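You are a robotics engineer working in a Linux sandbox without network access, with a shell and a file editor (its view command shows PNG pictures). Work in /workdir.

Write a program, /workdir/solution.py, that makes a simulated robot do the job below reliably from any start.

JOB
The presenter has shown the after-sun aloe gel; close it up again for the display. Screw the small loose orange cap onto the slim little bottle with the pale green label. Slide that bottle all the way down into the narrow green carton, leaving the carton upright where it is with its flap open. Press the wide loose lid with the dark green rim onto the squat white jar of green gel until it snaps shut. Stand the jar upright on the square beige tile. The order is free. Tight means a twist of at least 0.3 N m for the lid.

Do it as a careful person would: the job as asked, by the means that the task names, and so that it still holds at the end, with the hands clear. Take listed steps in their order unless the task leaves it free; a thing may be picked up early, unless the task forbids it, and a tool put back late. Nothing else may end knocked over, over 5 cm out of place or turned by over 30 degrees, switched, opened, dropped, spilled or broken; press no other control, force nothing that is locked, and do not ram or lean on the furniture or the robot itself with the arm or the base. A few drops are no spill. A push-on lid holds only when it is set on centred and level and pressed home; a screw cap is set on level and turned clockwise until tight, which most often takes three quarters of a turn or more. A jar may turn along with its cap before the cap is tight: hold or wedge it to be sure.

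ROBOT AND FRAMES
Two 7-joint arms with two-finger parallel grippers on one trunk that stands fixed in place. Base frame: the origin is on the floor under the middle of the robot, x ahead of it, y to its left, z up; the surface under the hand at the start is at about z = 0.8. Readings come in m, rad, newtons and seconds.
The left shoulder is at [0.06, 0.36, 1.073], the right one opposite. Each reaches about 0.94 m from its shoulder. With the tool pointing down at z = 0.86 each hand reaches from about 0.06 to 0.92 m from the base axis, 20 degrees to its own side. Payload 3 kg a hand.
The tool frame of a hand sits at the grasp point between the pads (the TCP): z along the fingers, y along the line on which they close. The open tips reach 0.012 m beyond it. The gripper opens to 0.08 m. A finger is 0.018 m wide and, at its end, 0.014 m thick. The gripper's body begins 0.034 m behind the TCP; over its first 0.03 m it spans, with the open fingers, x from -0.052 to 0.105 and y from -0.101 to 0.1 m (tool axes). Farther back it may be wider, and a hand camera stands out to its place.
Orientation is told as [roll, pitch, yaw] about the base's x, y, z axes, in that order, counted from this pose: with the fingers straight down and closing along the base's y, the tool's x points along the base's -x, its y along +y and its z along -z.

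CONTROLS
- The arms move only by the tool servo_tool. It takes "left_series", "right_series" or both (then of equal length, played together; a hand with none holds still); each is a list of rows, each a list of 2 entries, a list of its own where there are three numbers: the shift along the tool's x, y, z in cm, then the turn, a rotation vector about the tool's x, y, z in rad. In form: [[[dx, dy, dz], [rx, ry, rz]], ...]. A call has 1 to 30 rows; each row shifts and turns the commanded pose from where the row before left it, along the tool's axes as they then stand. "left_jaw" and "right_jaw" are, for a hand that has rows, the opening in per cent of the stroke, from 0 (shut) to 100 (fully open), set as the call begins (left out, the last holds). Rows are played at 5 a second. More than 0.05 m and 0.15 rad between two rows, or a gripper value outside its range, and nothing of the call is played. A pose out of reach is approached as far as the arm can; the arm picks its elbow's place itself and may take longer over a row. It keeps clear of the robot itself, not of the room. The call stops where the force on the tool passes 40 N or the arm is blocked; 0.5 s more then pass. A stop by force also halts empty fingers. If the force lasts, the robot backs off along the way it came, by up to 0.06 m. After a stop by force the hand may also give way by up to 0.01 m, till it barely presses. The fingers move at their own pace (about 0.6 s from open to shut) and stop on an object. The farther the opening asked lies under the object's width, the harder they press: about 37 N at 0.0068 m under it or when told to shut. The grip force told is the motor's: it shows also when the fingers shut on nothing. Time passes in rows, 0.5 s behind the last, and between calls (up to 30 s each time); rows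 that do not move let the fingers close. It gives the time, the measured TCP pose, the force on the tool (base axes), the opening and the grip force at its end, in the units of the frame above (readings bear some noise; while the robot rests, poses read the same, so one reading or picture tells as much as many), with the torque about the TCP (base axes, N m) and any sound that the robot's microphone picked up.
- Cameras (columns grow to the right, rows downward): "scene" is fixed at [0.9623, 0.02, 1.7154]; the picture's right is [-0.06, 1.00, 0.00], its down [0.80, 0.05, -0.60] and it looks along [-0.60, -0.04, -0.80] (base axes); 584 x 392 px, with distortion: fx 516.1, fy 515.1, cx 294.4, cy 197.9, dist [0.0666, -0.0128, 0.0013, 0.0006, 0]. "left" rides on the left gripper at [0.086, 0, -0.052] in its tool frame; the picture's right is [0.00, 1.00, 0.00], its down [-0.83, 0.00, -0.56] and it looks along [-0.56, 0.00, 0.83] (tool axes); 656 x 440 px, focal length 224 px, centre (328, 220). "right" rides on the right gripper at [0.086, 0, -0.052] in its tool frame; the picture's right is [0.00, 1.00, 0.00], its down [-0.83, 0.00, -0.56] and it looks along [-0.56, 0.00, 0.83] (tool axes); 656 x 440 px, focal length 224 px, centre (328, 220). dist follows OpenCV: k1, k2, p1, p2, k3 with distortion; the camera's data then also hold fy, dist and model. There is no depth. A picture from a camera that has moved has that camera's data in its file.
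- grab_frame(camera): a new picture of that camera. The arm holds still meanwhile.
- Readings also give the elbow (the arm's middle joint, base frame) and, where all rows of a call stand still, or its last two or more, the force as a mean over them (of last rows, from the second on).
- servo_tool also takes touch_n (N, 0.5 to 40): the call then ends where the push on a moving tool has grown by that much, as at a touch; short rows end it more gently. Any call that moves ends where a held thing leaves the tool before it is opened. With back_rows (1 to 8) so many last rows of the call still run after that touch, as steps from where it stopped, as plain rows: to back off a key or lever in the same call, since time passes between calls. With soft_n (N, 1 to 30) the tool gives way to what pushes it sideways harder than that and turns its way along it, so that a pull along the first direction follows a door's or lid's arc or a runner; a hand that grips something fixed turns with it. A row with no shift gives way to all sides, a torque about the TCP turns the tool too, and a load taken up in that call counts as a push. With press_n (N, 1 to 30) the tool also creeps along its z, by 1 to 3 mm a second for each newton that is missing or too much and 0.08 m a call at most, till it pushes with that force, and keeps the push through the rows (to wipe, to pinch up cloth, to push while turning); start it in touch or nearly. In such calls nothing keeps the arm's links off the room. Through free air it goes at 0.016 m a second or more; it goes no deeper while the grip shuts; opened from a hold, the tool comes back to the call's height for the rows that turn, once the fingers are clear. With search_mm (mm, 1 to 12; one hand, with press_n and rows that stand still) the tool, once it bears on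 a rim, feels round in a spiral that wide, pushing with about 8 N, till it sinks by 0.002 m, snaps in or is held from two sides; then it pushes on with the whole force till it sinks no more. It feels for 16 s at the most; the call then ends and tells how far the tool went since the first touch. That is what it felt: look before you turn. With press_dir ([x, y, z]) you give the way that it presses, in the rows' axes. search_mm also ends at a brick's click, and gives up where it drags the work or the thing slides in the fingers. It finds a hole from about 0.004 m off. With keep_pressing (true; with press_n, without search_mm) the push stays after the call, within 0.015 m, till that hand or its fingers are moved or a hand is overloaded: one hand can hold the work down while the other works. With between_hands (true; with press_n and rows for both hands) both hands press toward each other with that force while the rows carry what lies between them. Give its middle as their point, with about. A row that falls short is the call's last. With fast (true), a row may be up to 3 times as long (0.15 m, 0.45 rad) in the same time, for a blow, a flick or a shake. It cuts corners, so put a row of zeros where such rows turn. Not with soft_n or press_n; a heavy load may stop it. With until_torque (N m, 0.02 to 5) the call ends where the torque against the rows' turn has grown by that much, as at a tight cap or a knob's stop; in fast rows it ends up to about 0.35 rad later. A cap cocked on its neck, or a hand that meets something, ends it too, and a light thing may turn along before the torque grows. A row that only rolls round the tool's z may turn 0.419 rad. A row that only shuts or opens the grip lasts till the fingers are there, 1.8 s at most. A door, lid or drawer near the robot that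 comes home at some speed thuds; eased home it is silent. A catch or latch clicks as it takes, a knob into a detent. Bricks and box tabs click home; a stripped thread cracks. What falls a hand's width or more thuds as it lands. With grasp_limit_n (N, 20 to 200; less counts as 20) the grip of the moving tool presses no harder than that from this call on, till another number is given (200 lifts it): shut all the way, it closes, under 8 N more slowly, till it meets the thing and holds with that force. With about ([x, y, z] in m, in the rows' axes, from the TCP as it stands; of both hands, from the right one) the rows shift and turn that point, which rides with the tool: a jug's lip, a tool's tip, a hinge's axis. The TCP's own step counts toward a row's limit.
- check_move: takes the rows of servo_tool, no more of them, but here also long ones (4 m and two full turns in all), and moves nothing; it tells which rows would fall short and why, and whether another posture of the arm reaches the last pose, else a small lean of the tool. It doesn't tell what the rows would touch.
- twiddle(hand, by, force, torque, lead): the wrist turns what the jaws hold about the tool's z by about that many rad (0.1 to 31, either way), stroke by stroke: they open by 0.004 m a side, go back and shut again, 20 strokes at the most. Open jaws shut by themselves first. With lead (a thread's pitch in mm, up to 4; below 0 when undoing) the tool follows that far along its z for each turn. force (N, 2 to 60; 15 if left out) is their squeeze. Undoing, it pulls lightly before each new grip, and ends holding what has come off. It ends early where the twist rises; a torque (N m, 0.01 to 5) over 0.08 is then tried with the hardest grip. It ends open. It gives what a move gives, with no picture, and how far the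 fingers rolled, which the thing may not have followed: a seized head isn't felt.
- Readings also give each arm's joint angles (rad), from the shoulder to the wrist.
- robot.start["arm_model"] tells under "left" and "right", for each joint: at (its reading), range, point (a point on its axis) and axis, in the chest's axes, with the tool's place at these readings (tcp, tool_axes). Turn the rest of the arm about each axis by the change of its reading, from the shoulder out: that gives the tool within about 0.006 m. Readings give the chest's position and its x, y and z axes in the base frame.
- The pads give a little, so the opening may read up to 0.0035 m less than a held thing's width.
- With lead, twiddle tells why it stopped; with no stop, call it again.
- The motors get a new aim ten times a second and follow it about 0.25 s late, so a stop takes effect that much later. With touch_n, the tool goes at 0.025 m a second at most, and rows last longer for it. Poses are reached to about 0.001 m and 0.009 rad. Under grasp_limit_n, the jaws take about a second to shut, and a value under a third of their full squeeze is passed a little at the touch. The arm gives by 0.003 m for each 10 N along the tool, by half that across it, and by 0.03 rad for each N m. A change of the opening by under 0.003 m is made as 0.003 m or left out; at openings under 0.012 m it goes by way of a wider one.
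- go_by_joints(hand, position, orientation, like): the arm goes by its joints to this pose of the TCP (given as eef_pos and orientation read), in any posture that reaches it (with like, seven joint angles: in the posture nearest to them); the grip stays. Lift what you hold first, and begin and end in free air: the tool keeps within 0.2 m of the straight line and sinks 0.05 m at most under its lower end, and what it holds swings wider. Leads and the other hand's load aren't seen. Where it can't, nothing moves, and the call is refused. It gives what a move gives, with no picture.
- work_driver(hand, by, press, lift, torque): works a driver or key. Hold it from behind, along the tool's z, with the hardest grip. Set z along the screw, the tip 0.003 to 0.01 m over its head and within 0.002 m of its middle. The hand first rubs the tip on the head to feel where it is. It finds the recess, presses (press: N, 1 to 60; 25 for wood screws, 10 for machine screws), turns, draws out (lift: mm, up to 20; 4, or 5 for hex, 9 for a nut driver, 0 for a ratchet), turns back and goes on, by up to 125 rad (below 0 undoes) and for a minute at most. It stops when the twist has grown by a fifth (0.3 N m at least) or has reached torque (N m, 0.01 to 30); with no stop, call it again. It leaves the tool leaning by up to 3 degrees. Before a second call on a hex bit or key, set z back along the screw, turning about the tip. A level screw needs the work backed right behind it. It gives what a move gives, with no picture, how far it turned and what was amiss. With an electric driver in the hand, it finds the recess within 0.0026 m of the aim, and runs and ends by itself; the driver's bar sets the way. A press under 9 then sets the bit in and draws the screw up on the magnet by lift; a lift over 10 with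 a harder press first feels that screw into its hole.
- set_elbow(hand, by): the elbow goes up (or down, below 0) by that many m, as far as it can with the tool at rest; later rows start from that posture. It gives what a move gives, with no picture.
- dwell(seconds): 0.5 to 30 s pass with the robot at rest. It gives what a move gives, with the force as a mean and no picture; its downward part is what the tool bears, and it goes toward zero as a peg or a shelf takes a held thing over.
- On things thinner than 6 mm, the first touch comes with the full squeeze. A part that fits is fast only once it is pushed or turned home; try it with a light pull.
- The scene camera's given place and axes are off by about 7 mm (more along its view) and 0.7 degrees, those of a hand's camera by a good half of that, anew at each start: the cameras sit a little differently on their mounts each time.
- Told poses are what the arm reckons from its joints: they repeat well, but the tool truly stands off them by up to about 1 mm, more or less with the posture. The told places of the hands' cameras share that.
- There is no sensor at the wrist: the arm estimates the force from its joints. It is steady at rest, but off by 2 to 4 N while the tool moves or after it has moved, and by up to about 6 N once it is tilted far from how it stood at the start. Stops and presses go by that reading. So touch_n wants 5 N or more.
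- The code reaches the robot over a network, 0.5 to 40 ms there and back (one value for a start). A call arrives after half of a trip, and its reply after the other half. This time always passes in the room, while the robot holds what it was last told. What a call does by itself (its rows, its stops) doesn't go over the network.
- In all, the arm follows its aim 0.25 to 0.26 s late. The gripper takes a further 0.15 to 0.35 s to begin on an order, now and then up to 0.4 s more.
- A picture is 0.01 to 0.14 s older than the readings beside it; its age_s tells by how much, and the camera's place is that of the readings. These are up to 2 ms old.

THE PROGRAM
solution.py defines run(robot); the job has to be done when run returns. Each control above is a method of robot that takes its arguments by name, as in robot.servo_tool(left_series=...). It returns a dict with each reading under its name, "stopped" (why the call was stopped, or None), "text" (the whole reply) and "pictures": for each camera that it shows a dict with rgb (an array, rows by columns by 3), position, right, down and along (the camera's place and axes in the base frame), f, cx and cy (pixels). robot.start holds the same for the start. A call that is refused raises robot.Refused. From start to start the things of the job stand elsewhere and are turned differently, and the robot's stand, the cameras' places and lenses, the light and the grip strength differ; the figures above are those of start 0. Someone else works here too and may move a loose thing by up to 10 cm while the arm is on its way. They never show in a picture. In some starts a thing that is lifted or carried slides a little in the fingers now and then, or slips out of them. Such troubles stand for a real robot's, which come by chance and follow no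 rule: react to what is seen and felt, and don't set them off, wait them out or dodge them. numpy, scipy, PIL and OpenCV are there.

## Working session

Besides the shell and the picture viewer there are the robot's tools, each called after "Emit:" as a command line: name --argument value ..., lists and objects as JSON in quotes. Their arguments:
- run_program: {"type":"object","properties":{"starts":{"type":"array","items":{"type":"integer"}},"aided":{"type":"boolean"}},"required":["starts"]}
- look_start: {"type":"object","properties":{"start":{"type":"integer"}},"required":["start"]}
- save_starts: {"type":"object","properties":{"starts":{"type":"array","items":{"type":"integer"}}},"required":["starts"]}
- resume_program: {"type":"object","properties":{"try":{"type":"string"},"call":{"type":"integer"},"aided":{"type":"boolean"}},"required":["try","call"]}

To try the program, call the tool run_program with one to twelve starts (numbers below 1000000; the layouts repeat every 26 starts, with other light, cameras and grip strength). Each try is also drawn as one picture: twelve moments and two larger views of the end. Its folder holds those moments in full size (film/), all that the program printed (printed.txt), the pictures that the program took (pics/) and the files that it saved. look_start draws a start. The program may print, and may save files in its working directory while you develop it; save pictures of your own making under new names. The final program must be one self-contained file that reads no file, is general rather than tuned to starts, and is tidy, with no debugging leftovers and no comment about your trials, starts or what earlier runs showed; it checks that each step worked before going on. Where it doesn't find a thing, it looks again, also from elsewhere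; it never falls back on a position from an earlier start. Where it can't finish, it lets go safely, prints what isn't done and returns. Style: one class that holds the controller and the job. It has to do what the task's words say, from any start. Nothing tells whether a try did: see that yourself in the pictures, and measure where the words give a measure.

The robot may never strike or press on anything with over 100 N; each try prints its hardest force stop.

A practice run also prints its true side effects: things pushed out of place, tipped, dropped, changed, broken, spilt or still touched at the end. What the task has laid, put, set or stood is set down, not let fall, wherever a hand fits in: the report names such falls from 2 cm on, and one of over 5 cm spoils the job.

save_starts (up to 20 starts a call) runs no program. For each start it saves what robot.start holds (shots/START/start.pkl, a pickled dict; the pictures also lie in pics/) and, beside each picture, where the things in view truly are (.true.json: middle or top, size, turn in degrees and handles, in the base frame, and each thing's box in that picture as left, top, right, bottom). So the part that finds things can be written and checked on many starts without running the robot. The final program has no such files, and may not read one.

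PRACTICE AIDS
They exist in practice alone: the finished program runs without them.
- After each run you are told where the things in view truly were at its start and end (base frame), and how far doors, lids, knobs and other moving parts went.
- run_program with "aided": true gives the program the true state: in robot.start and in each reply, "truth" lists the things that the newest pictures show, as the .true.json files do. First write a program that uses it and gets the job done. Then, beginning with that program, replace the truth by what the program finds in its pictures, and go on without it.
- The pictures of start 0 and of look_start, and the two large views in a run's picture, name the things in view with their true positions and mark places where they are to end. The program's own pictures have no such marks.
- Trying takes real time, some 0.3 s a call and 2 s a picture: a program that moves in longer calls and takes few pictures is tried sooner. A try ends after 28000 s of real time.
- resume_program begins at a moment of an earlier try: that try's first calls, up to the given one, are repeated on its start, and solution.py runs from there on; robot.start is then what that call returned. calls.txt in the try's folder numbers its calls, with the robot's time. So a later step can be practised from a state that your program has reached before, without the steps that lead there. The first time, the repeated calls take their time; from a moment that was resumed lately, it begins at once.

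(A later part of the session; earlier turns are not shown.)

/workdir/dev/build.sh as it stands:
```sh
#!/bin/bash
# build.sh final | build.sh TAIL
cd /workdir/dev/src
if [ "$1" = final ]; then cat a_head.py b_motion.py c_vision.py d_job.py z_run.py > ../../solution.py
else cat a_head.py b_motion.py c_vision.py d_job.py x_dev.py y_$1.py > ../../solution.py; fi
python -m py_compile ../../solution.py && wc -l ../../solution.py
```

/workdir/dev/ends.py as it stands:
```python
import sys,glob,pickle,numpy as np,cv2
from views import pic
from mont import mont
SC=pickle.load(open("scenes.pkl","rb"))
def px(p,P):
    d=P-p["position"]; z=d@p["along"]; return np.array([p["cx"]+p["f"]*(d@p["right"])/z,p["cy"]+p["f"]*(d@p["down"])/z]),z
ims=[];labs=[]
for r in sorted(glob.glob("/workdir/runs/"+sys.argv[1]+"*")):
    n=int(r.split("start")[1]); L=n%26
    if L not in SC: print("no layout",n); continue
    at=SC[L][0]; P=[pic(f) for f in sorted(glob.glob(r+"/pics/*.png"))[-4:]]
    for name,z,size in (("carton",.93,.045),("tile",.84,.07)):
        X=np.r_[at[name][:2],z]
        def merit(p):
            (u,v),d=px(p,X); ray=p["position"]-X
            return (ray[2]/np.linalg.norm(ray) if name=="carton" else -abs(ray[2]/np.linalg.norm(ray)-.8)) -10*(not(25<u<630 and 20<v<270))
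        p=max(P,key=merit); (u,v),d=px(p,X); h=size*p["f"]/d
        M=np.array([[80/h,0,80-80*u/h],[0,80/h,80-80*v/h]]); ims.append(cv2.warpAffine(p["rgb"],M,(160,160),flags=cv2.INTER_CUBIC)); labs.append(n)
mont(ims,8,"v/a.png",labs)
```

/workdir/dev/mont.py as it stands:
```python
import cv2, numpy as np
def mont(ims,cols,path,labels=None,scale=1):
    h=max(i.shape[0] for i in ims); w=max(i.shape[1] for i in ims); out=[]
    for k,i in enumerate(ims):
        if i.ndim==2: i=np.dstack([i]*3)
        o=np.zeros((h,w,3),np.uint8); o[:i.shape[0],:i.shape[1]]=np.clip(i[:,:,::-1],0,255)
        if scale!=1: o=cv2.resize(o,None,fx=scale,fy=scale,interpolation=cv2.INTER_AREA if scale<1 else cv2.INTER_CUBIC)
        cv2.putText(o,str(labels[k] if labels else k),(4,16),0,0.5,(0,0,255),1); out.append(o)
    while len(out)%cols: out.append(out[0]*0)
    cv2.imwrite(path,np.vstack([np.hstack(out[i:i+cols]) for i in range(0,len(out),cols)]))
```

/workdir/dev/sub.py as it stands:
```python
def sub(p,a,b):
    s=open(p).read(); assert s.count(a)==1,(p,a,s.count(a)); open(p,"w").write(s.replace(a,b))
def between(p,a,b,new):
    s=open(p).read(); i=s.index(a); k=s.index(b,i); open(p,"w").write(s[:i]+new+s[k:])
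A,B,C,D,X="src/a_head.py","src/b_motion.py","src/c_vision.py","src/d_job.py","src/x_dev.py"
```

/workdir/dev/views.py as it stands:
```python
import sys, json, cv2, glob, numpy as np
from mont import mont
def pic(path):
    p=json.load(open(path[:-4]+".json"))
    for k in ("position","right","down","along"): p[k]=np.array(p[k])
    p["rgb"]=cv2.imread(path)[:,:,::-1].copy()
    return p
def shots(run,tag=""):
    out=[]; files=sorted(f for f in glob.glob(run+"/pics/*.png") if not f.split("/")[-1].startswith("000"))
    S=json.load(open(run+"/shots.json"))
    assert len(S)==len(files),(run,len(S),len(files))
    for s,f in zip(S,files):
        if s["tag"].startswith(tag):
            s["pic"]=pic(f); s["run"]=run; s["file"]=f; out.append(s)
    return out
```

View /workdir/dev/v/a.png

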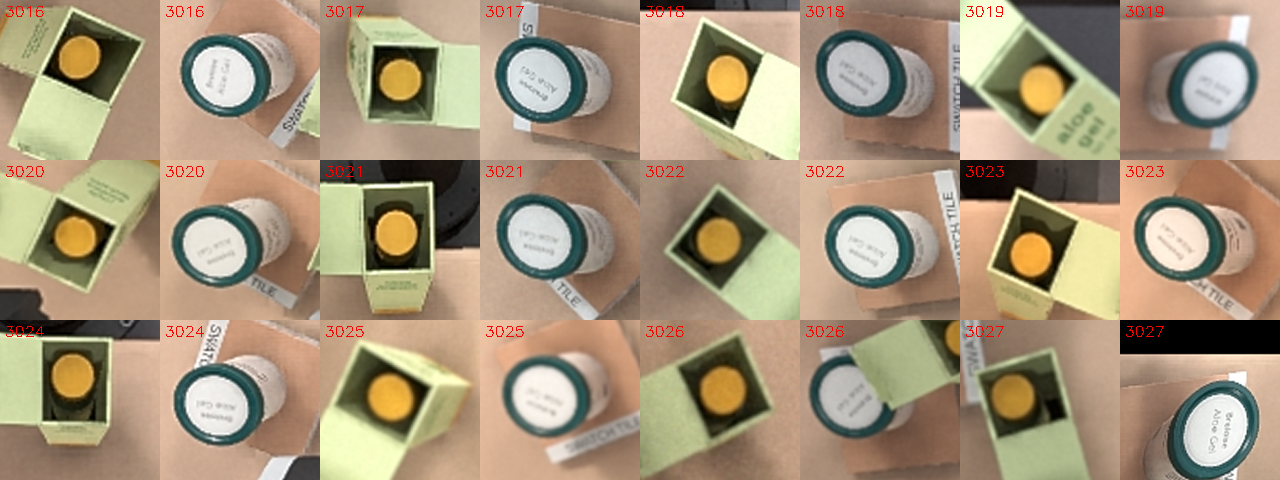

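Emit:
run_program --starts '[3028,3029,3030,3031,3032,3033,3034,3035,3036,3037,3038,3039]'

```text
start 3028: the program ran to its end; ended at 317 s after 199 calls; force stops 0; side effects: none; picture: runs/029_start3028/film.png
truly, at the start (base frame, m): aloe gel bottle middle [0.384, 0.022, 0.861], turned 108.0 degrees; gel carton top [0.454, -0.28, 0.802], turned 162.0 degrees; aloe gel jar middle [0.491, 0.257, 0.825], turned -87.0 degrees; swatch tile middle [0.314, -0.265, 0.806], turned 139.0 degrees; gel carton lid middle [0.441, -0.318, 0.94], turned to 170.0 degrees (shut 0.0, open 170.0); gel carton tuck flap middle [0.436, -0.335, 0.95], turned to 19.5 degrees (shut 0.0, open 80.0); blue shuttlecock middle [0.655, -0.268, 0.821], turned 25.0 degrees; pink shuttlecock middle [0.668, -0.166, 0.821], turned -41.0 degrees; gel carton middle [0.454, -0.28, 0.868], turned 162.0 degrees; lid middle [0.55, -0.09, 0.805], turned -90.0 degrees; face mask box lid middle [0.904, -0.105, 1.005], turned to -0.0 degrees (shut 0.0, open 170.0); diving mask middle [0.716, -0.436, 0.85], turned -90.0 degrees; face mask sachet middle [0.748, -0.04, 0.807]; lid middle [0.38, 0.23, 0.808], turned -90.0 degrees; face mask sachet middle [0.75, -0.04, 0.802]; face mask box middle [0.904, -0.105, 0.902], turned -89.0 degrees
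truly, at the end (base frame, m): gel carton top [0.454, -0.28, 0.802], turned 162.0 degrees; aloe gel jar middle [0.321, -0.269, 0.837], turned -140.0 degrees; swatch tile middle [0.314, -0.265, 0.806], turned 139.0 degrees; water mist bottle trigger middle [0.48, -0.669, 0.98], turned to -0.0 degrees (shut 0.0, open 20.0); gel carton tuck flap middle [0.436, -0.335, 0.95], turned to 19.5 degrees (shut 0.0, open 80.0); gel carton lid middle [0.441, -0.318, 0.94], turned to 170.0 degrees (shut 0.0, open 170.0); water mist bottle middle [0.48, -0.7, 0.912], turned -90.0 degrees; makeup brush middle [0.32, -0.63, 0.816], turned -70.0 degrees; lid middle [0.454, -0.281, 0.919], turned -1.0 degrees; lid middle [0.321, -0.269, 0.86], turned -111.0 degrees
truly, parts that move: gel carton lid turns from 0 (shut) to 170 (open) degrees: 170 at the start, 170 to 170 on the way, 170 at the end; gel carton tuck flap turns from 0 (shut) to 80 (open) degrees: 19.5 at the start, 19.5 to 19.5 on the way, 19.5 at the end; face mask box lid turns from 0 (shut) to 170 (open) degrees: -0 at the start, -0 to -0 on the way, -0 at the end; water mist bottle trigger turns from 0 (shut) to 20 (open) degrees: -0 at the start, -0 to -0 on the way, -0 at the end; body mask box lid turns from 0 (shut) to 170 (open) degrees: -0 at the start, -0 to -0 on the way, -0 at the end
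Setback: the right hand did not arrive: out of reach

start 3029: the program ran to its end; ended at 208 s after 129 calls; force stops 0; side effects: none; picture: runs/029_start3029/film.png
truly, at the start (base frame, m): aloe gel bottle middle [0.47, 0.097, 0.861], turned -54.0 degrees; aloe gel jar middle [0.503, 0.308, 0.825], turned -173.0 degrees; swatch tile middle [0.451, -0.355, 0.806], turned -60.0 degrees; gel carton lid middle [0.531, -0.236, 0.94], turned to 170.0 degrees (shut 0.0, open 170.0); gel carton tuck flap middle [0.527, -0.253, 0.95], turned to 19.5 degrees (shut 0.0, open 80.0); gel carton middle [0.538, -0.196, 0.868], turned 169.0 degrees; lid middle [0.55, -0.04, 0.805], turned -90.0 degrees; pink shuttlecock middle [0.668, -0.116, 0.821], turned -41.0 degrees; lid middle [0.38, 0.28, 0.808], turned -90.0 degrees; blue shuttlecock middle [0.655, -0.218, 0.821], turned 25.0 degrees; blue badminton racket middle [0.761, 0.334, 0.814], turned 110.0 degrees; face mask sachet middle [0.748, 0.01, 0.807]; face mask box lid middle [0.904, -0.055, 1.005], turned to -0.0 degrees (shut 0.0, open 170.0); face mask sachet middle [0.72, 0.202, 0.802]; face mask sachet middle [0.75, 0.01, 0.802]; face mask sachet middle [0.712, 0.085, 0.804]
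truly, at the end (base frame, m): gel carton top [0.538, -0.196, 0.802], turned 170.0 degrees; aloe gel jar middle [0.449, -0.357, 0.837], turned 134.0 degrees; swatch tile middle [0.451, -0.355, 0.806], turned -60.0 degrees; water mist bottle trigger middle [0.48, -0.619, 0.98], turned to -0.0 degrees (shut 0.0, open 20.0); water mist bottle middle [0.48, -0.65, 0.912], turned -90.0 degrees; makeup brush middle [0.32, -0.58, 0.816], turned -70.0 degrees; lid middle [0.449, -0.357, 0.86], turned -111.0 degrees; gel carton tuck flap middle [0.527, -0.253, 0.95], turned to 19.6 degrees (shut 0.0, open 80.0)
truly, parts that move: gel carton lid turns from 0 (shut) to 170 (open) degrees: 170 at the start, 170 to 170 on the way, 170 at the end; gel carton tuck flap turns from 0 (shut) to 80 (open) degrees: 19.5 at the start, 19.5 to 19.6 on the way, 19.6 at the end; face mask box lid turns from 0 (shut) to 170 (open) degrees: -0 at the start, -0 to -0 on the way, -0 at the end; water mist bottle trigger turns from 0 (shut) to 20 (open) degrees: -0 at the start, -0 to -0 on the way, -0 at the end; body mask box lid turns from 0 (shut) to 170 (open) degrees: -0 at the start, -0 to -0 on the way, -0 at the end

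start 3030: the program ran to its end; ended at 173 s after 108 calls; force stops 0; side effects: none; picture: runs/029_start3030/film.png
truly, at the start (base frame, m): aloe gel bottle middle [0.51, 0.238, 0.861], turned -79.0 degrees; gel carton top [0.409, 0.08, 0.802], turned 76.0 degrees; aloe gel jar middle [0.504, 0.033, 0.825], turned 104.0 degrees; swatch tile middle [0.33, -0.19, 0.806], turned 57.0 degrees; gel carton tuck flap middle [0.353, 0.094, 0.95], turned to 19.5 degrees (shut 0.0, open 80.0); gel carton lid middle [0.37, 0.09, 0.94], turned to 170.0 degrees (shut 0.0, open 170.0); face mask box lid middle [0.904, -0.105, 1.005], turned to -0.0 degrees (shut 0.0, open 170.0); pink shuttlecock middle [0.668, -0.166, 0.821], turned -41.0 degrees; gel carton middle [0.409, 0.08, 0.868], turned 76.0 degrees; lid middle [0.38, 0.23, 0.808], turned -90.0 degrees; lid middle [0.55, -0.09, 0.805], turned -90.0 degrees; blue shuttlecock middle [0.655, -0.268, 0.821], turned 25.0 degrees; body mask box lid middle [0.904, 0.074, 1.005], turned to -0.0 degrees (shut 0.0, open 170.0); face mask sachet middle [0.748, -0.04, 0.807]; face mask box middle [0.904, -0.105, 0.902], turned -89.0 degrees; face mask sachet middle [0.75, -0.04, 0.802]
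truly, at the end (base frame, m): aloe gel bottle middle [0.409, 0.081, 0.863], turned 167.0 degrees; gel carton top [0.409, 0.08, 0.802], turned 76.0 degrees; aloe gel jar middle [0.33, -0.192, 0.837], turned 4.0 degrees; swatch tile middle [0.33, -0.19, 0.806], turned 57.0 degrees; water mist bottle trigger middle [0.48, -0.669, 0.98], turned to -0.0 degrees (shut 0.0, open 20.0); water mist bottle middle [0.48, -0.7, 0.912], turned -90.0 degrees; makeup brush middle [0.32, -0.63, 0.816], turned -70.0 degrees; kitchen scale tare button middle [0.279, 0.765, 0.819], slid to -0.0 (shut 0.0, open 0.002)
truly, parts that move: gel carton tuck flap turns from 0 (shut) to 80 (open) degrees: 19.5 at the start, 19.5 to 19.5 on the way, 19.5 at the end; gel carton lid turns from 0 (shut) to 170 (open) degrees: 170 at the start, 170 to 170 on the way, 170 at the end; face mask box lid turns from 0 (shut) to 170 (open) degrees: -0 at the start, -0 to -0 on the way, -0 at the end; body mask box lid turns from 0 (shut) to 170 (open) degrees: -0 at the start, -0 to -0 on the way, -0 at the end; water mist bottle trigger turns from 0 (shut) to 20 (open) degrees: -0 at the start, -0 to -0 on the way, -0 at the end; kitchen scale tare button slides from 0 (shut) to 2 (open) mm: -0 at the start, -0 to -0 on the way, -0 at the end

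start 3031: the program ran to its end; ended at 270 s after 167 calls; force stops 0; side effects: none; picture: runs/029_start3031/film.png
truly, at the start (base frame, m): aloe gel bottle middle [0.557, 0.206, 0.861], turned -82.0 degrees; gel carton top [0.407, -0.034, 0.802], turned 65.0 degrees; aloe gel jar middle [0.532, 0.073, 0.825], turned 27.0 degrees; swatch tile middle [0.395, -0.38, 0.806], turned 39.0 degrees; blue shuttlecock middle [0.705, -0.268, 0.821], turned 25.0 degrees; lid middle [0.6, -0.09, 0.805], turned -90.0 degrees; pink shuttlecock middle [0.718, -0.166, 0.821], turned -41.0 degrees; lid middle [0.43, 0.23, 0.808], turned -90.0 degrees; gel carton lid middle [0.371, -0.017, 0.94], turned to 170.0 degrees (shut 0.0, open 170.0); gel carton tuck flap middle [0.355, -0.01, 0.95], turned to 19.5 degrees (shut 0.0, open 80.0); gel carton middle [0.407, -0.034, 0.868], turned 65.0 degrees; diving mask middle [0.766, -0.436, 0.85], turned -90.0 degrees; snorkel middle [0.786, -0.446, 0.824], turned -90.0 degrees; face mask sachet middle [0.798, -0.04, 0.807]; face mask sachet middle [0.8, -0.04, 0.802]; face mask box lid middle [0.954, -0.105, 1.005], turned to -0.0 degrees (shut 0.0, open 170.0)
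truly, at the end (base frame, m): aloe gel bottle middle [0.408, -0.035, 0.863], turned -76.0 degrees; gel carton top [0.407, -0.034, 0.802], turned 65.0 degrees; aloe gel jar middle [0.399, -0.381, 0.837], turned -29.0 degrees; swatch tile middle [0.395, -0.38, 0.806], turned 39.0 degrees; water mist bottle trigger middle [0.53, -0.669, 0.98], turned to -0.0 degrees (shut 0.0, open 20.0); lid middle [0.399, -0.381, 0.86], turned -120.0 degrees; water mist bottle middle [0.53, -0.7, 0.912], turned -90.0 degrees; makeup brush middle [0.37, -0.63, 0.816], turned -70.0 degrees
truly, parts that move: gel carton lid turns from 0 (shut) to 170 (open) degrees: 170 at the start, 170 to 170 on the way, 170 at the end; gel carton tuck flap turns from 0 (shut) to 80 (open) degrees: 19.5 at the start, 19.5 to 19.5 on the way, 19.5 at the end; face mask box lid turns from 0 (shut) to 170 (open) degrees: -0 at the start, -0 to -0 on the way, -0 at the end; water mist bottle trigger turns from 0 (shut) to 20 (open) degrees: -0 at the start, -0 to -0 on the way, -0 at the end; kitchen scale tare button slides from 0 (shut) to 2 (open) mm: -0 at the start, -0 to -0 on the way, -0 at the end; body mask box lid turns from 0 (shut) to 170 (open) degrees: -0 at the start, -0 to -0 on the way, -0 at the end
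Setback: the cap does not get tight

start 3032: the program ran to its end; ended at 171 s after 110 calls; force stops 0; side effects: none; picture: runs/029_start3032/film.png
truly, at the start (base frame, m): aloe gel bottle middle [0.57, 0.237, 0.861], turned -164.0 degrees; gel carton top [0.396, 0.043, 0.802], turned 97.0 degrees; aloe gel jar middle [0.405, 0.241, 0.825], turned -55.0 degrees; swatch tile middle [0.435, -0.113, 0.806], turned -140.0 degrees; lid middle [0.43, 0.33, 0.808], turned -90.0 degrees; gel carton lid middle [0.356, 0.038, 0.94], turned to 170.0 degrees (shut 0.0, open 170.0); gel carton tuck flap middle [0.339, 0.036, 0.95], turned to 19.5 degrees (shut 0.0, open 80.0); gel carton middle [0.396, 0.043, 0.868], turned 97.0 degrees; lid middle [0.6, 0.01, 0.805], turned -90.0 degrees; pink shuttlecock middle [0.718, -0.066, 0.821], turned -41.0 degrees; blue shuttlecock middle [0.705, -0.168, 0.821], turned 25.0 degrees; face mask box lid middle [0.954, -0.005, 1.005], turned to -0.0 degrees (shut 0.0, open 170.0); face mask sachet middle [0.798, 0.06, 0.807]; face mask sachet middle [0.8, 0.06, 0.802]; diving mask middle [0.767, -0.336, 0.85], turned -90.0 degrees; face mask sachet middle [0.762, 0.135, 0.804]
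truly, at the end (base frame, m): aloe gel bottle middle [0.398, 0.048, 0.863], turned 100.0 degrees; gel carton top [0.396, 0.043, 0.802], turned 96.0 degrees; aloe gel jar middle [0.434, -0.112, 0.837], turned -71.0 degrees; swatch tile middle [0.435, -0.113, 0.806], turned -140.0 degrees; water mist bottle trigger middle [0.53, -0.569, 0.98], turned to -0.0 degrees (shut 0.0, open 20.0); water mist bottle middle [0.53, -0.6, 0.912], turned -90.0 degrees; makeup brush middle [0.37, -0.53, 0.816], turned -70.0 degrees
truly, parts that move: gel carton lid turns from 0 (shut) to 170 (open) degrees: 170 at the start, 170 to 170 on the way, 170 at the end; gel carton tuck flap turns from 0 (shut) to 80 (open) degrees: 19.5 at the start, 19.5 to 19.6 on the way, 19.6 at the end; face mask box lid turns from 0 (shut) to 170 (open) degrees: -0 at the start, -0 to -0 on the way, -0 at the end; body mask box lid turns from 0 (shut) to 170 (open) degrees: -0 at the start, -0 to -0 on the way, -0 at the end; water mist bottle trigger turns from 0 (shut) to 20 (open) degrees: -0 at the start, -0 to -0 on the way, -0 at the end

start 3033: the program ran to its end; ended at 177 s after 105 calls; force stops 0; side effects: none; picture: runs/029_start3033/film.png
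truly, at the start (base frame, m): aloe gel bottle middle [0.571, 0.298, 0.861], turned 33.0 degrees; gel carton top [0.41, 0.174, 0.802], turned 147.0 degrees; aloe gel jar middle [0.468, 0.026, 0.825], turned -135.0 degrees; swatch tile middle [0.468, -0.302, 0.806], turned 174.0 degrees; gel carton tuck flap middle [0.378, 0.126, 0.95], turned to 19.5 degrees (shut 0.0, open 80.0); gel carton lid middle [0.388, 0.14, 0.94], turned to 170.0 degrees (shut 0.0, open 170.0); gel carton middle [0.41, 0.174, 0.868], turned 147.0 degrees; lid middle [0.48, 0.28, 0.808], turned -90.0 degrees; lid middle [0.65, -0.04, 0.805], turned -90.0 degrees; blue badminton racket middle [0.861, 0.334, 0.814], turned 110.0 degrees; face mask sachet middle [0.82, 0.202, 0.802]
truly, at the end (base frame, m): aloe gel bottle middle [0.41, 0.173, 0.863], turned -21.0 degrees; gel carton top [0.41, 0.174, 0.802], turned 147.0 degrees; aloe gel jar middle [0.469, -0.302, 0.837], turned 140.0 degrees; swatch tile middle [0.468, -0.302, 0.806], turned 175.0 degrees; water mist bottle trigger middle [0.58, -0.619, 0.98], turned to -0.0 degrees (shut 0.0, open 20.0); makeup brush middle [0.42, -0.58, 0.816], turned -70.0 degrees; water mist bottle middle [0.58, -0.65, 0.912], turned -90.0 degrees; lid middle [0.469, -0.302, 0.86], turned -121.0 degrees
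truly, parts that move: gel carton tuck flap turns from 0 (shut) to 80 (open) degrees: 19.5 at the start, 19.5 to 19.5 on the way, 19.5 at the end; gel carton lid turns from 0 (shut) to 170 (open) degrees: 170 at the start, 170 to 170 on the way, 170 at the end; water mist bottle trigger turns from 0 (shut) to 20 (open) degrees: -0 at the start, -0 to -0 on the way, -0 at the end; face mask box lid turns from 0 (shut) to 170 (open) degrees: -0 at the start, -0 to -0 on the way, -0 at the end

start 3034: the program ran to its end; ended at 219 s after 140 calls; force stops 0; side effects: none; picture: runs/029_start3034/film.png
truly, at the start (base frame, m): aloe gel bottle middle [0.406, 0.239, 0.861], turned -47.0 degrees; gel carton top [0.471, -0.08, 0.802], turned 40.0 degrees; aloe gel jar middle [0.504, 0.169, 0.825], turned -172.0 degrees; swatch tile middle [0.539, -0.232, 0.806], turned 170.0 degrees; gel carton lid middle [0.445, -0.049, 0.94], turned to 170.0 degrees (shut 0.0, open 170.0); lid middle [0.48, 0.23, 0.808], turned -90.0 degrees; gel carton tuck flap middle [0.434, -0.036, 0.95], turned to 19.5 degrees (shut 0.0, open 80.0); pink shuttlecock middle [0.768, -0.166, 0.821], turned -41.0 degrees; lid middle [0.65, -0.09, 0.805], turned -90.0 degrees; gel carton middle [0.471, -0.08, 0.868], turned 40.0 degrees; blue shuttlecock middle [0.755, -0.268, 0.821], turned 25.0 degrees; face mask box lid middle [1.004, -0.105, 1.005], turned to -0.0 degrees (shut 0.0, open 170.0); face mask sachet middle [0.848, -0.04, 0.807]; face mask sachet middle [0.85, -0.04, 0.802]; blue badminton racket middle [0.861, 0.284, 0.814], turned 110.0 degrees; face mask sachet middle [0.812, 0.035, 0.804]
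truly, at the end (base frame, m): gel carton top [0.467, -0.066, 0.802], turned 42.0 degrees; aloe gel jar middle [0.54, -0.232, 0.837], turned 158.0 degrees; swatch tile middle [0.539, -0.232, 0.806], turned 170.0 degrees; water mist bottle trigger middle [0.58, -0.669, 0.98], turned to -0.0 degrees (shut 0.0, open 20.0); makeup brush middle [0.42, -0.63, 0.816], turned -70.0 degrees; water mist bottle middle [0.58, -0.7, 0.912], turned -90.0 degrees
truly, parts that move: gel carton lid turns from 0 (shut) to 170 (open) degrees: 170 at the start, 169.8 to 170 on the way, 169.8 at the end; gel carton tuck flap turns from 0 (shut) to 80 (open) degrees: 19.5 at the start, 19.5 to 19.6 on the way, 19.6 at the end; face mask box lid turns from 0 (shut) to 170 (open) degrees: -0 at the start, -0 to -0 on the way, -0 at the end; water mist bottle trigger turns from 0 (shut) to 20 (open) degrees: -0 at the start, -0 to -0 on the way, -0 at the end; kitchen scale tare button slides from 0 (shut) to 2 (open) mm: -0 at the start, -0 to -0 on the way, -0 at the end

start 3035: the program ran to its end; ended at 252 s after 146 calls; force stops 0; side effects: none; picture: runs/029_start3035/film.png
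truly, at the start (base frame, m): aloe gel bottle middle [0.38, 0.249, 0.861], turned -119.0 degrees; gel carton top [0.367, -0.052, 0.802], turned -24.0 degrees; aloe gel jar middle [0.483, -0.034, 0.825], turned -152.0 degrees; swatch tile middle [0.493, -0.269, 0.806], turned 52.0 degrees; pink shuttlecock middle [0.718, -0.166, 0.821], turned -41.0 degrees; blue shuttlecock middle [0.705, -0.268, 0.821], turned 25.0 degrees; gel carton tuck flap middle [0.391, 0.0, 0.95], turned to 19.5 degrees (shut 0.0, open 80.0); lid middle [0.43, 0.23, 0.808], turned -90.0 degrees; lid middle [0.6, -0.09, 0.805], turned -90.0 degrees; face mask box lid middle [0.954, -0.105, 1.005], turned to -0.0 degrees (shut 0.0, open 170.0); gel carton lid middle [0.384, -0.015, 0.94], turned to 170.0 degrees (shut 0.0, open 170.0); diving mask middle [0.766, -0.436, 0.85], turned -90.0 degrees; face mask sachet middle [0.798, -0.04, 0.807]; face mask sachet middle [0.8, -0.04, 0.802]; face mask box middle [0.954, -0.105, 0.902], turned -89.0 degrees; snorkel middle [0.786, -0.446, 0.824], turned -90.0 degrees
truly, at the end (base frame, m): aloe gel bottle middle [0.368, -0.053, 0.863], turned -21.0 degrees; gel carton top [0.367, -0.052, 0.802], turned -24.0 degrees; aloe gel jar middle [0.493, -0.271, 0.837], turned -29.0 degrees; swatch tile middle [0.493, -0.269, 0.806], turned 52.0 degrees; water mist bottle trigger middle [0.53, -0.669, 0.98], turned to -0.0 degrees (shut 0.0, open 20.0); water mist bottle middle [0.53, -0.7, 0.912], turned -90.0 degrees; makeup brush middle [0.37, -0.63, 0.816], turned -70.0 degrees
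truly, parts that move: gel carton tuck flap turns from 0 (shut) to 80 (open) degrees: 19.5 at the start, 19.5 to 19.6 on the way, 19.6 at the end; face mask box lid turns from 0 (shut) to 170 (open) degrees: -0 at the start, -0 to -0 on the way, -0 at the end; gel carton lid turns from 0 (shut) to 170 (open) degrees: 170 at the start, 170 to 170 on the way, 170 at the end; water mist bottle trigger turns from 0 (shut) to 20 (open) degrees: -0 at the start, -0 to -0 on the way, -0 at the end; body mask box lid turns from 0 (shut) to 170 (open) degrees: -0 at the start, -0 to -0 on the way, -0 at the end
Setback: the bottle slipped out of the left hand

start 3036: the program ran to its end; ended at 201 s after 122 calls; force stops 0; side effects: none; picture: runs/029_start3036/film.png
truly, at the start (base frame, m): aloe gel bottle middle [0.342, 0.391, 0.861], turned -175.0 degrees; gel carton top [0.526, 0.121, 0.802], turned -148.0 degrees; aloe gel jar middle [0.403, 0.224, 0.825], turned -100.0 degrees; swatch tile middle [0.528, -0.107, 0.806], turned -84.0 degrees; gel carton tuck flap middle [0.556, 0.072, 0.95], turned to 19.5 degrees (shut 0.0, open 80.0); gel carton lid middle [0.547, 0.087, 0.94], turned to 170.0 degrees (shut 0.0, open 170.0); lid middle [0.43, 0.33, 0.808], turned -90.0 degrees; gel carton middle [0.526, 0.121, 0.868], turned -148.0 degrees; lid middle [0.6, 0.01, 0.805], turned -90.0 degrees; pink shuttlecock middle [0.718, -0.066, 0.821], turned -41.0 degrees; blue shuttlecock middle [0.705, -0.168, 0.821], turned 25.0 degrees; face mask sachet middle [0.762, 0.135, 0.804]; face mask sachet middle [0.798, 0.06, 0.807]; face mask sachet middle [0.8, 0.06, 0.802]; face mask box lid middle [0.954, -0.005, 1.005], turned to -0.0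 degrees (shut 0.0, open 170.0)
truly, at the end (base frame, m): aloe gel bottle middle [0.524, 0.114, 0.863], turned -34.0 degrees; gel carton top [0.527, 0.119, 0.802], turned -148.0 degrees; aloe gel jar middle [0.526, -0.107, 0.837], turned -171.0 degrees; swatch tile middle [0.528, -0.107, 0.806], turned -85.0 degrees; water mist bottle trigger middle [0.53, -0.569, 0.98], turned to -0.0 degrees (shut 0.0, open 20.0); water mist bottle middle [0.53, -0.6, 0.912], turned -90.0 degrees; makeup brush middle [0.37, -0.53, 0.816], turned -70.0 degrees
truly, parts that move: gel carton tuck flap turns from 0 (shut) to 80 (open) degrees: 19.5 at the start, 19.5 to 19.6 on the way, 19.6 at the end; gel carton lid turns from 0 (shut) to 170 (open) degrees: 170 at the start, 170 to 170 on the way, 170 at the end; face mask box lid turns from 0 (shut) to 170 (open) degrees: -0 at the start, -0 to -0 on the way, -0 at the end; body mask box lid turns from 0 (shut) to 170 (open) degrees: -0 at the start, -0 to -0 on the way, -0 at the end; water mist bottle trigger turns from 0 (shut) to 20 (open) degrees: -0 at the start, -0 to -0 on the way, -0 at the end

start 3037: the program ran to its end; ended at 179 s after 106 calls; force stops 0; side effects: none; picture: runs/029_start3037/film.png
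truly, at the start (base frame, m): aloe gel bottle middle [0.475, 0.329, 0.861], turned -43.0 degrees; gel carton top [0.36, -0.119, 0.802], turned 56.0 degrees; aloe gel jar middle [0.393, 0.058, 0.825], turned 143.0 degrees; swatch tile middle [0.394, -0.346, 0.806], turned 138.0 degrees; lid middle [0.6, -0.09, 0.805], turned -90.0 degrees; gel carton middle [0.36, -0.119, 0.868], turned 56.0 degrees; pink shuttlecock middle [0.718, -0.166, 0.821], turned -41.0 degrees; lid middle [0.43, 0.23, 0.808], turned -90.0 degrees; blue shuttlecock middle [0.705, -0.268, 0.821], turned 25.0 degrees; blue badminton racket middle [0.811, 0.284, 0.814], turned 110.0 degrees; face mask sachet middle [0.77, 0.152, 0.802]; face mask sachet middle [0.798, -0.04, 0.807]; face mask sachet middle [0.8, -0.04, 0.802]; face mask sachet middle [0.762, 0.035, 0.804]; face mask sachet middle [0.835, 0.122, 0.814]; red badminton racket middle [0.857, 0.457, 0.81], turned -86.0 degrees
truly, at the end (base frame, m): aloe gel bottle middle [0.354, -0.122, 0.863], turned 149.0 degrees; gel carton top [0.36, -0.119, 0.802], turned 57.0 degrees; aloe gel jar middle [0.396, -0.345, 0.837], turned 114.0 degrees; swatch tile middle [0.394, -0.346, 0.806], turned 138.0 degrees; water mist bottle trigger middle [0.53, -0.669, 0.98], turned to -0.0 degrees (shut 0.0, open 20.0); water mist bottle middle [0.53, -0.7, 0.912], turned -90.0 degrees; makeup brush middle [0.37, -0.63, 0.816], turned -70.0 degrees; lid middle [0.396, -0.345, 0.86], turned -94.0 degrees; kitchen scale tare button middle [0.329, 0.765, 0.819], slid to -0.0 (shut 0.0, open 0.002)
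truly, parts that move: body mask box lid turns from 0 (shut) to 170 (open) degrees: -0 at the start, -0 to -0 on the way, -0 at the end; kitchen scale tare button slides from 0 (shut) to 2 (open) mm: -0 at the start, -0 to -0 on the way, -0 at the end; gel carton tuck flap turns from 0 (shut) to 80 (open) degrees: 19.5 at the start, 19.5 to 19.6 on the way, 19.6 at the end; gel carton lid turns from 0 (shut) to 170 (open) degrees: 170 at the start, 170 to 170 on the way, 170 at the end; water mist bottle trigger turns from 0 (shut) to 20 (open) degrees: -0 at the start, -0 to -0 on the way, -0 at the end; face mask box lid turns from 0 (shut) to 170 (open) degrees: -0 at the start, -0 to -0 on the way, -0 at the end

start 3038: the program ran to its end; ended at 218 s after 138 calls; force stops 0; side effects: none; picture: runs/029_start3038/film.png
truly, at the start (base frame, m): aloe gel bottle middle [0.526, 0.077, 0.861], turned -53.0 degrees; gel carton top [0.433, 0.073, 0.802], turned -166.0 degrees; aloe gel jar middle [0.543, 0.182, 0.825], turned 93.0 degrees; swatch tile middle [0.522, -0.346, 0.806], turned -21.0 degrees; blue shuttlecock middle [0.755, -0.218, 0.821], turned 25.0 degrees; diving mask middle [0.817, -0.386, 0.85], turned -90.0 degrees; pink shuttlecock middle [0.768, -0.116, 0.821], turned -41.0 degrees; lid middle [0.48, 0.28, 0.808], turned -90.0 degrees; gel carton lid middle [0.443, 0.034, 0.94], turned to 170.0 degrees (shut 0.0, open 170.0); gel carton tuck flap middle [0.447, 0.017, 0.95], turned to 19.5 degrees (shut 0.0, open 80.0); snorkel middle [0.836, -0.396, 0.824], turned -90.0 degrees; lid middle [0.65, -0.04, 0.805], turned -90.0 degrees; gel carton middle [0.433, 0.073, 0.868], turned -166.0 degrees; water mist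 bottle trigger middle [0.58, -0.619, 0.98], turned to -0.0 degrees (shut 0.0, open 20.0); face mask box lid middle [1.004, -0.055, 1.005], turned to -0.0 degrees (shut 0.0, open 170.0); face mask sachet middle [0.848, 0.01, 0.807]
truly, at the end (base frame, m): aloe gel bottle middle [0.429, 0.072, 0.863], turned 143.0 degrees; gel carton top [0.432, 0.073, 0.802], turned -165.0 degrees; aloe gel jar middle [0.522, -0.349, 0.837], turned 26.0 degrees; swatch tile middle [0.522, -0.346, 0.806], turned -21.0 degrees; water mist bottle trigger middle [0.58, -0.619, 0.98], turned to -0.0 degrees (shut 0.0, open 20.0); makeup brush middle [0.42, -0.58, 0.816], turned -70.0 degrees; water mist bottle middle [0.58, -0.65, 0.912], turned -90.0 degrees; lid middle [0.522, -0.349, 0.86], turned -107.0 degrees
truly, parts that move: gel carton lid turns from 0 (shut) to 170 (open) degrees: 170 at the start, 170 to 170 on the way, 170 at the end; gel carton tuck flap turns from 0 (shut) to 80 (open) degrees: 19.5 at the start, 19.5 to 19.6 on the way, 19.6 at the end; water mist bottle trigger turns from 0 (shut) to 20 (open) degrees: -0 at the start, -0 to -0 on the way, -0 at the end; face mask box lid turns from 0 (shut) to 170 (open) degrees: -0 at the start, -0 to -0 on the way, -0 at the end; body mask box lid turns from 0 (shut) to 170 (open) degrees: -0 at the start, -0 to -0 on the way, -0 at the end

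start 3039: the program ran to its end; ended at 261 s after 172 calls; force stops 0; side effects: none; picture: runs/029_start3039/film.png
truly, at the start (base frame, m): aloe gel bottle middle [0.587, 0.379, 0.861], turned 61.0 degrees; gel carton top [0.547, -0.111, 0.802], turned -85.0 degrees; aloe gel jar middle [0.5, 0.322, 0.825], turned -79.0 degrees; swatch tile middle [0.413, 0.011, 0.806], turned -66.0 degrees; gel carton tuck flap middle [0.604, -0.105, 0.95], turned to 19.5 degrees (shut 0.0, open 80.0); gel carton lid middle [0.587, -0.107, 0.94], turned to 170.0 degrees (shut 0.0, open 170.0); gel carton middle [0.547, -0.111, 0.868], turned -85.0 degrees; lid middle [0.6, 0.01, 0.805], turned -90.0 degrees; pink shuttlecock middle [0.718, -0.066, 0.821], turned -41.0 degrees; lid middle [0.43, 0.33, 0.808], turned -90.0 degrees; blue shuttlecock middle [0.705, -0.168, 0.821], turned 25.0 degrees; face mask sachet middle [0.762, 0.135, 0.804]; face mask sachet middle [0.798, 0.06, 0.807]; face mask sachet middle [0.8, 0.06, 0.802]; face mask sachet middle [0.77, 0.252, 0.802]; face mask box lid middle [0.954, -0.005, 1.005], turned to -0.0 degrees (shut 0.0, open 170.0)
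truly, at the end (base frame, m): gel carton top [0.547, -0.111, 0.802], turned -85.0 degrees; aloe gel jar middle [0.411, 0.013, 0.837], turned -83.0 degrees; swatch tile middle [0.413, 0.011, 0.806], turned -66.0 degrees; water mist bottle trigger middle [0.53, -0.569, 0.98], turned to -0.0 degrees (shut 0.0, open 20.0); water mist bottle middle [0.53, -0.6, 0.912], turned -90.0 degrees; makeup brush middle [0.37, -0.53, 0.816], turned -70.0 degrees
truly, parts that move: gel carton tuck flap turns from 0 (shut) to 80 (open) degrees: 19.5 at the start, 19.5 to 19.6 on the way, 19.6 at the end; gel carton lid turns from 0 (shut) to 170 (open) degrees: 170 at the start, 170 to 170 on the way, 170 at the end; face mask box lid turns from 0 (shut) to 170 (open) degrees: -0 at the start, -0 to -0 on the way, -0 at the end; body mask box lid turns from 0 (shut) to 170 (open) degrees: -0 at the start, -0 to -0 on the way, -0 at the end; water mist bottle trigger turns from 0 (shut) to 20 (open) degrees: -0 at the start, -0 to -0 on the way, -0 at the end
Setback: the lid does not go over the rim
```

```bash
cd /workdir/dev; cmp ../solution.py old/final_a.py && echo same; python - <<'E'
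from sub import *
sub("ends.py",'''    if L not in SC: print("no layout",n); continue
    at=SC[L][0];''','''    at=SC[L][0] if L in SC else {23:dict(carton=[.547,-.111],tile=[.413,.011]),24:dict(carton=[.45,0],tile=[.45,-.2])}[L];''')
E
python ends.py 029; head -3 /workdir/runs/029_start3028/calls.txt; ls /workdir/runs/029_start3028
```

```text
same
1 2.8 s servo_tool
2 5.7 s servo_tool
3 7.1 s servo_tool
calls.txt
film
film.png
pics
printed.txt
solution.py
```

View /workdir/dev/v/a.png

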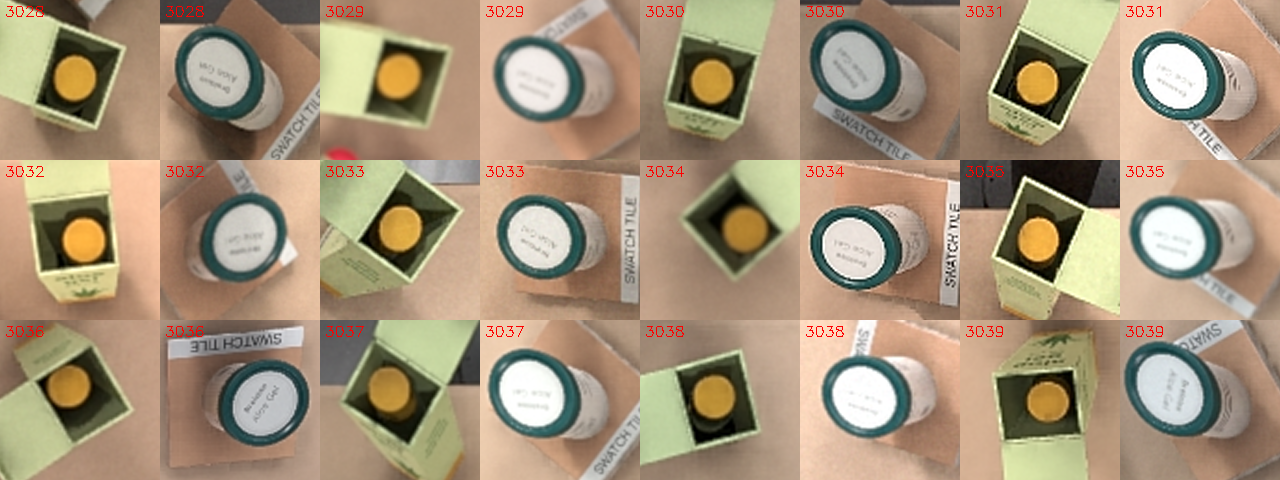

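```bash
cd /workdir/dev; ./build.sh plain
```

```text
1279 ../../solution.py
```

Emit:
run_program --starts '[3028,3034,3035,3039]' --aided true

```text
start 3028: the program ran to its end; ended at 369 s after 234 calls; force stops 0; side effects: none; picture: runs/030_start3028/film.png
truly, at the start (base frame, m): aloe gel bottle middle [0.384, 0.022, 0.861], turned 108.0 degrees; gel carton top [0.454, -0.28, 0.802], turned 162.0 degrees; aloe gel jar middle [0.491, 0.257, 0.825], turned -87.0 degrees; swatch tile middle [0.314, -0.265, 0.806], turned 139.0 degrees; gel carton lid middle [0.441, -0.318, 0.94], turned to 170.0 degrees (shut 0.0, open 170.0); gel carton tuck flap middle [0.436, -0.335, 0.95], turned to 19.5 degrees (shut 0.0, open 80.0); blue shuttlecock middle [0.655, -0.268, 0.821], turned 25.0 degrees; pink shuttlecock middle [0.668, -0.166, 0.821], turned -41.0 degrees; gel carton middle [0.454, -0.28, 0.868], turned 162.0 degrees; lid middle [0.55, -0.09, 0.805], turned -90.0 degrees; face mask box lid middle [0.904, -0.105, 1.005], turned to -0.0 degrees (shut 0.0, open 170.0); diving mask middle [0.716, -0.436, 0.85], turned -90.0 degrees; face mask sachet middle [0.748, -0.04, 0.807]; lid middle [0.38, 0.23, 0.808], turned -90.0 degrees; face mask sachet middle [0.75, -0.04, 0.802]; face mask box middle [0.904, -0.105, 0.902], turned -89.0 degrees
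truly, at the end (base frame, m): gel carton top [0.454, -0.28, 0.802], turned 162.0 degrees; aloe gel jar middle [0.316, -0.265, 0.837], turned -161.0 degrees; swatch tile middle [0.314, -0.265, 0.806], turned 139.0 degrees; water mist bottle trigger middle [0.48, -0.669, 0.98], turned to -0.0 degrees (shut 0.0, open 20.0); gel carton tuck flap middle [0.436, -0.335, 0.95], turned to 19.6 degrees (shut 0.0, open 80.0); gel carton lid middle [0.441, -0.318, 0.94], turned to 170.0 degrees (shut 0.0, open 170.0); water mist bottle middle [0.48, -0.7, 0.912], turned -90.0 degrees; makeup brush middle [0.32, -0.63, 0.816], turned -70.0 degrees; lid middle [0.454, -0.281, 0.919], turned -88.0 degrees; lid middle [0.316, -0.265, 0.86], turned -94.0 degrees
truly, parts that move: gel carton lid turns from 0 (shut) to 170 (open) degrees: 170 at the start, 170 to 170 on the way, 170 at the end; gel carton tuck flap turns from 0 (shut) to 80 (open) degrees: 19.5 at the start, 19.5 to 19.6 on the way, 19.6 at the end; face mask box lid turns from 0 (shut) to 170 (open) degrees: -0 at the start, -0 to -0 on the way, -0 at the end; water mist bottle trigger turns from 0 (shut) to 20 (open) degrees: -0 at the start, -0 to -0 on the way, -0 at the end; body mask box lid turns from 0 (shut) to 170 (open) degrees: -0 at the start, -0 to -0 on the way, -0 at the end; kitchen scale tare button slides from 0 (shut) to 2 (open) mm: -0 at the start, -0 to -0 on the way, -0 at the end
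Setback: the lid does not go over the rim
Setback: the lid does not sit well in the fingers

start 3034: the program ran to its end; ended at 227 s after 142 calls; force stops 0; side effects: none; picture: runs/030_start3034/film.png
truly, at the start (base frame, m): aloe gel bottle middle [0.406, 0.239, 0.861], turned -47.0 degrees; gel carton top [0.471, -0.08, 0.802], turned 40.0 degrees; aloe gel jar middle [0.504, 0.169, 0.825], turned -172.0 degrees; swatch tile middle [0.539, -0.232, 0.806], turned 170.0 degrees; gel carton lid middle [0.445, -0.049, 0.94], turned to 170.0 degrees (shut 0.0, open 170.0); lid middle [0.48, 0.23, 0.808], turned -90.0 degrees; gel carton tuck flap middle [0.434, -0.036, 0.95], turned to 19.5 degrees (shut 0.0, open 80.0); pink shuttlecock middle [0.768, -0.166, 0.821], turned -41.0 degrees; lid middle [0.65, -0.09, 0.805], turned -90.0 degrees; gel carton middle [0.471, -0.08, 0.868], turned 40.0 degrees; blue shuttlecock middle [0.755, -0.268, 0.821], turned 25.0 degrees; face mask box lid middle [1.004, -0.105, 1.005], turned to -0.0 degrees (shut 0.0, open 170.0); face mask sachet middle [0.848, -0.04, 0.807]; face mask sachet middle [0.85, -0.04, 0.802]; blue badminton racket middle [0.861, 0.284, 0.814], turned 110.0 degrees; face mask sachet middle [0.812, 0.035, 0.804]
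truly, at the end (base frame, m): aloe gel bottle middle [0.48, -0.078, 0.863], turned -171.0 degrees; gel carton top [0.474, -0.079, 0.802], turned 43.0 degrees; aloe gel jar middle [0.54, -0.233, 0.837], turned 160.0 degrees; swatch tile middle [0.539, -0.232, 0.806], turned 170.0 degrees; water mist bottle trigger middle [0.58, -0.669, 0.98], turned to -0.0 degrees (shut 0.0, open 20.0); makeup brush middle [0.42, -0.63, 0.816], turned -70.0 degrees; water mist bottle middle [0.58, -0.7, 0.912], turned -90.0 degrees
truly, parts that move: gel carton lid turns from 0 (shut) to 170 (open) degrees: 170 at the start, 170 to 170 on the way, 170 at the end; gel carton tuck flap turns from 0 (shut) to 80 (open) degrees: 19.5 at the start, 19.5 to 19.6 on the way, 19.6 at the end; face mask box lid turns from 0 (shut) to 170 (open) degrees: -0 at the start, -0 to -0 on the way, -0 at the end; water mist bottle trigger turns from 0 (shut) to 20 (open) degrees: -0 at the start, -0 to -0 on the way, -0 at the end; kitchen scale tare button slides from 0 (shut) to 2 (open) mm: -0 at the start, -0 to -0 on the way, -0 at the end

start 3035: the program ran to its end; ended at 198 s after 122 calls; force stops 0; side effects: none; picture: runs/030_start3035/film.png
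truly, at the start (base frame, m): aloe gel bottle middle [0.38, 0.249, 0.861], turned -119.0 degrees; gel carton top [0.367, -0.052, 0.802], turned -24.0 degrees; aloe gel jar middle [0.483, -0.034, 0.825], turned -152.0 degrees; swatch tile middle [0.493, -0.269, 0.806], turned 52.0 degrees; pink shuttlecock middle [0.718, -0.166, 0.821], turned -41.0 degrees; blue shuttlecock middle [0.705, -0.268, 0.821], turned 25.0 degrees; gel carton tuck flap middle [0.391, 0.0, 0.95], turned to 19.5 degrees (shut 0.0, open 80.0); lid middle [0.43, 0.23, 0.808], turned -90.0 degrees; lid middle [0.6, -0.09, 0.805], turned -90.0 degrees; face mask box lid middle [0.954, -0.105, 1.005], turned to -0.0 degrees (shut 0.0, open 170.0); gel carton lid middle [0.384, -0.015, 0.94], turned to 170.0 degrees (shut 0.0, open 170.0); diving mask middle [0.766, -0.436, 0.85], turned -90.0 degrees; face mask sachet middle [0.798, -0.04, 0.807]; face mask sachet middle [0.8, -0.04, 0.802]; face mask box middle [0.954, -0.105, 0.902], turned -89.0 degrees; snorkel middle [0.786, -0.446, 0.824], turned -90.0 degrees
truly, at the end (base frame, m): gel carton top [0.367, -0.052, 0.802], turned -24.0 degrees; aloe gel jar middle [0.495, -0.269, 0.837], turned 62.0 degrees; swatch tile middle [0.493, -0.269, 0.806], turned 52.0 degrees; water mist bottle trigger middle [0.53, -0.669, 0.98], turned to -0.0 degrees (shut 0.0, open 20.0); water mist bottle middle [0.53, -0.7, 0.912], turned -90.0 degrees; makeup brush middle [0.37, -0.63, 0.816], turned -70.0 degrees
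truly, parts that move: gel carton tuck flap turns from 0 (shut) to 80 (open) degrees: 19.5 at the start, 19.5 to 19.5 on the way, 19.5 at the end; face mask box lid turns from 0 (shut) to 170 (open) degrees: -0 at the start, -0 to -0 on the way, -0 at the end; gel carton lid turns from 0 (shut) to 170 (open) degrees: 170 at the start, 170 to 170 on the way, 170 at the end; water mist bottle trigger turns from 0 (shut) to 20 (open) degrees: -0 at the start, -0 to -0 on the way, -0 at the end; body mask box lid turns from 0 (shut) to 170 (open) degrees: -0 at the start, -0 to -0 on the way, -0 at the end

start 3039: the program ran to its end; ended at 278 s after 179 calls; force stops 0; side effects: none; picture: runs/030_start3039/film.png
truly, at the start (base frame, m): aloe gel bottle middle [0.587, 0.379, 0.861], turned 61.0 degrees; gel carton top [0.547, -0.111, 0.802], turned -85.0 degrees; aloe gel jar middle [0.5, 0.322, 0.825], turned -79.0 degrees; swatch tile middle [0.413, 0.011, 0.806], turned -66.0 degrees; gel carton tuck flap middle [0.604, -0.105, 0.95], turned to 19.5 degrees (shut 0.0, open 80.0); gel carton lid middle [0.587, -0.107, 0.94], turned to 170.0 degrees (shut 0.0, open 170.0); gel carton middle [0.547, -0.111, 0.868], turned -85.0 degrees; lid middle [0.6, 0.01, 0.805], turned -90.0 degrees; pink shuttlecock middle [0.718, -0.066, 0.821], turned -41.0 degrees; lid middle [0.43, 0.33, 0.808], turned -90.0 degrees; blue shuttlecock middle [0.705, -0.168, 0.821], turned 25.0 degrees; face mask sachet middle [0.762, 0.135, 0.804]; face mask sachet middle [0.798, 0.06, 0.807]; face mask sachet middle [0.8, 0.06, 0.802]; face mask sachet middle [0.77, 0.252, 0.802]; face mask box lid middle [0.954, -0.005, 1.005], turned to -0.0 degrees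 (shut 0.0, open 170.0)
truly, at the end (base frame, m): gel carton top [0.547, -0.111, 0.802], turned -85.0 degrees; aloe gel jar middle [0.411, 0.009, 0.837], turned -119.0 degrees; swatch tile middle [0.413, 0.011, 0.806], turned -66.0 degrees; water mist bottle trigger middle [0.53, -0.569, 0.98], turned to -0.0 degrees (shut 0.0, open 20.0); water mist bottle middle [0.53, -0.6, 0.912], turned -90.0 degrees; makeup brush middle [0.37, -0.53, 0.816], turned -70.0 degrees
truly, parts that move: gel carton tuck flap turns from 0 (shut) to 80 (open) degrees: 19.5 at the start, 19.5 to 19.6 on the way, 19.6 at the end; gel carton lid turns from 0 (shut) to 170 (open) degrees: 170 at the start, 170 to 170 on the way, 170 at the end; face mask box lid turns from 0 (shut) to 170 (open) degrees: -0 at the start, -0 to -0 on the way, -0 at the end; body mask box lid turns from 0 (shut) to 170 (open) degrees: -0 at the start, -0 to -0 on the way, -0 at the end; water mist bottle trigger turns from 0 (shut) to 20 (open) degrees: -0 at the start, -0 to -0 on the way, -0 at the end
Setback: the lid does not go over the rim
```

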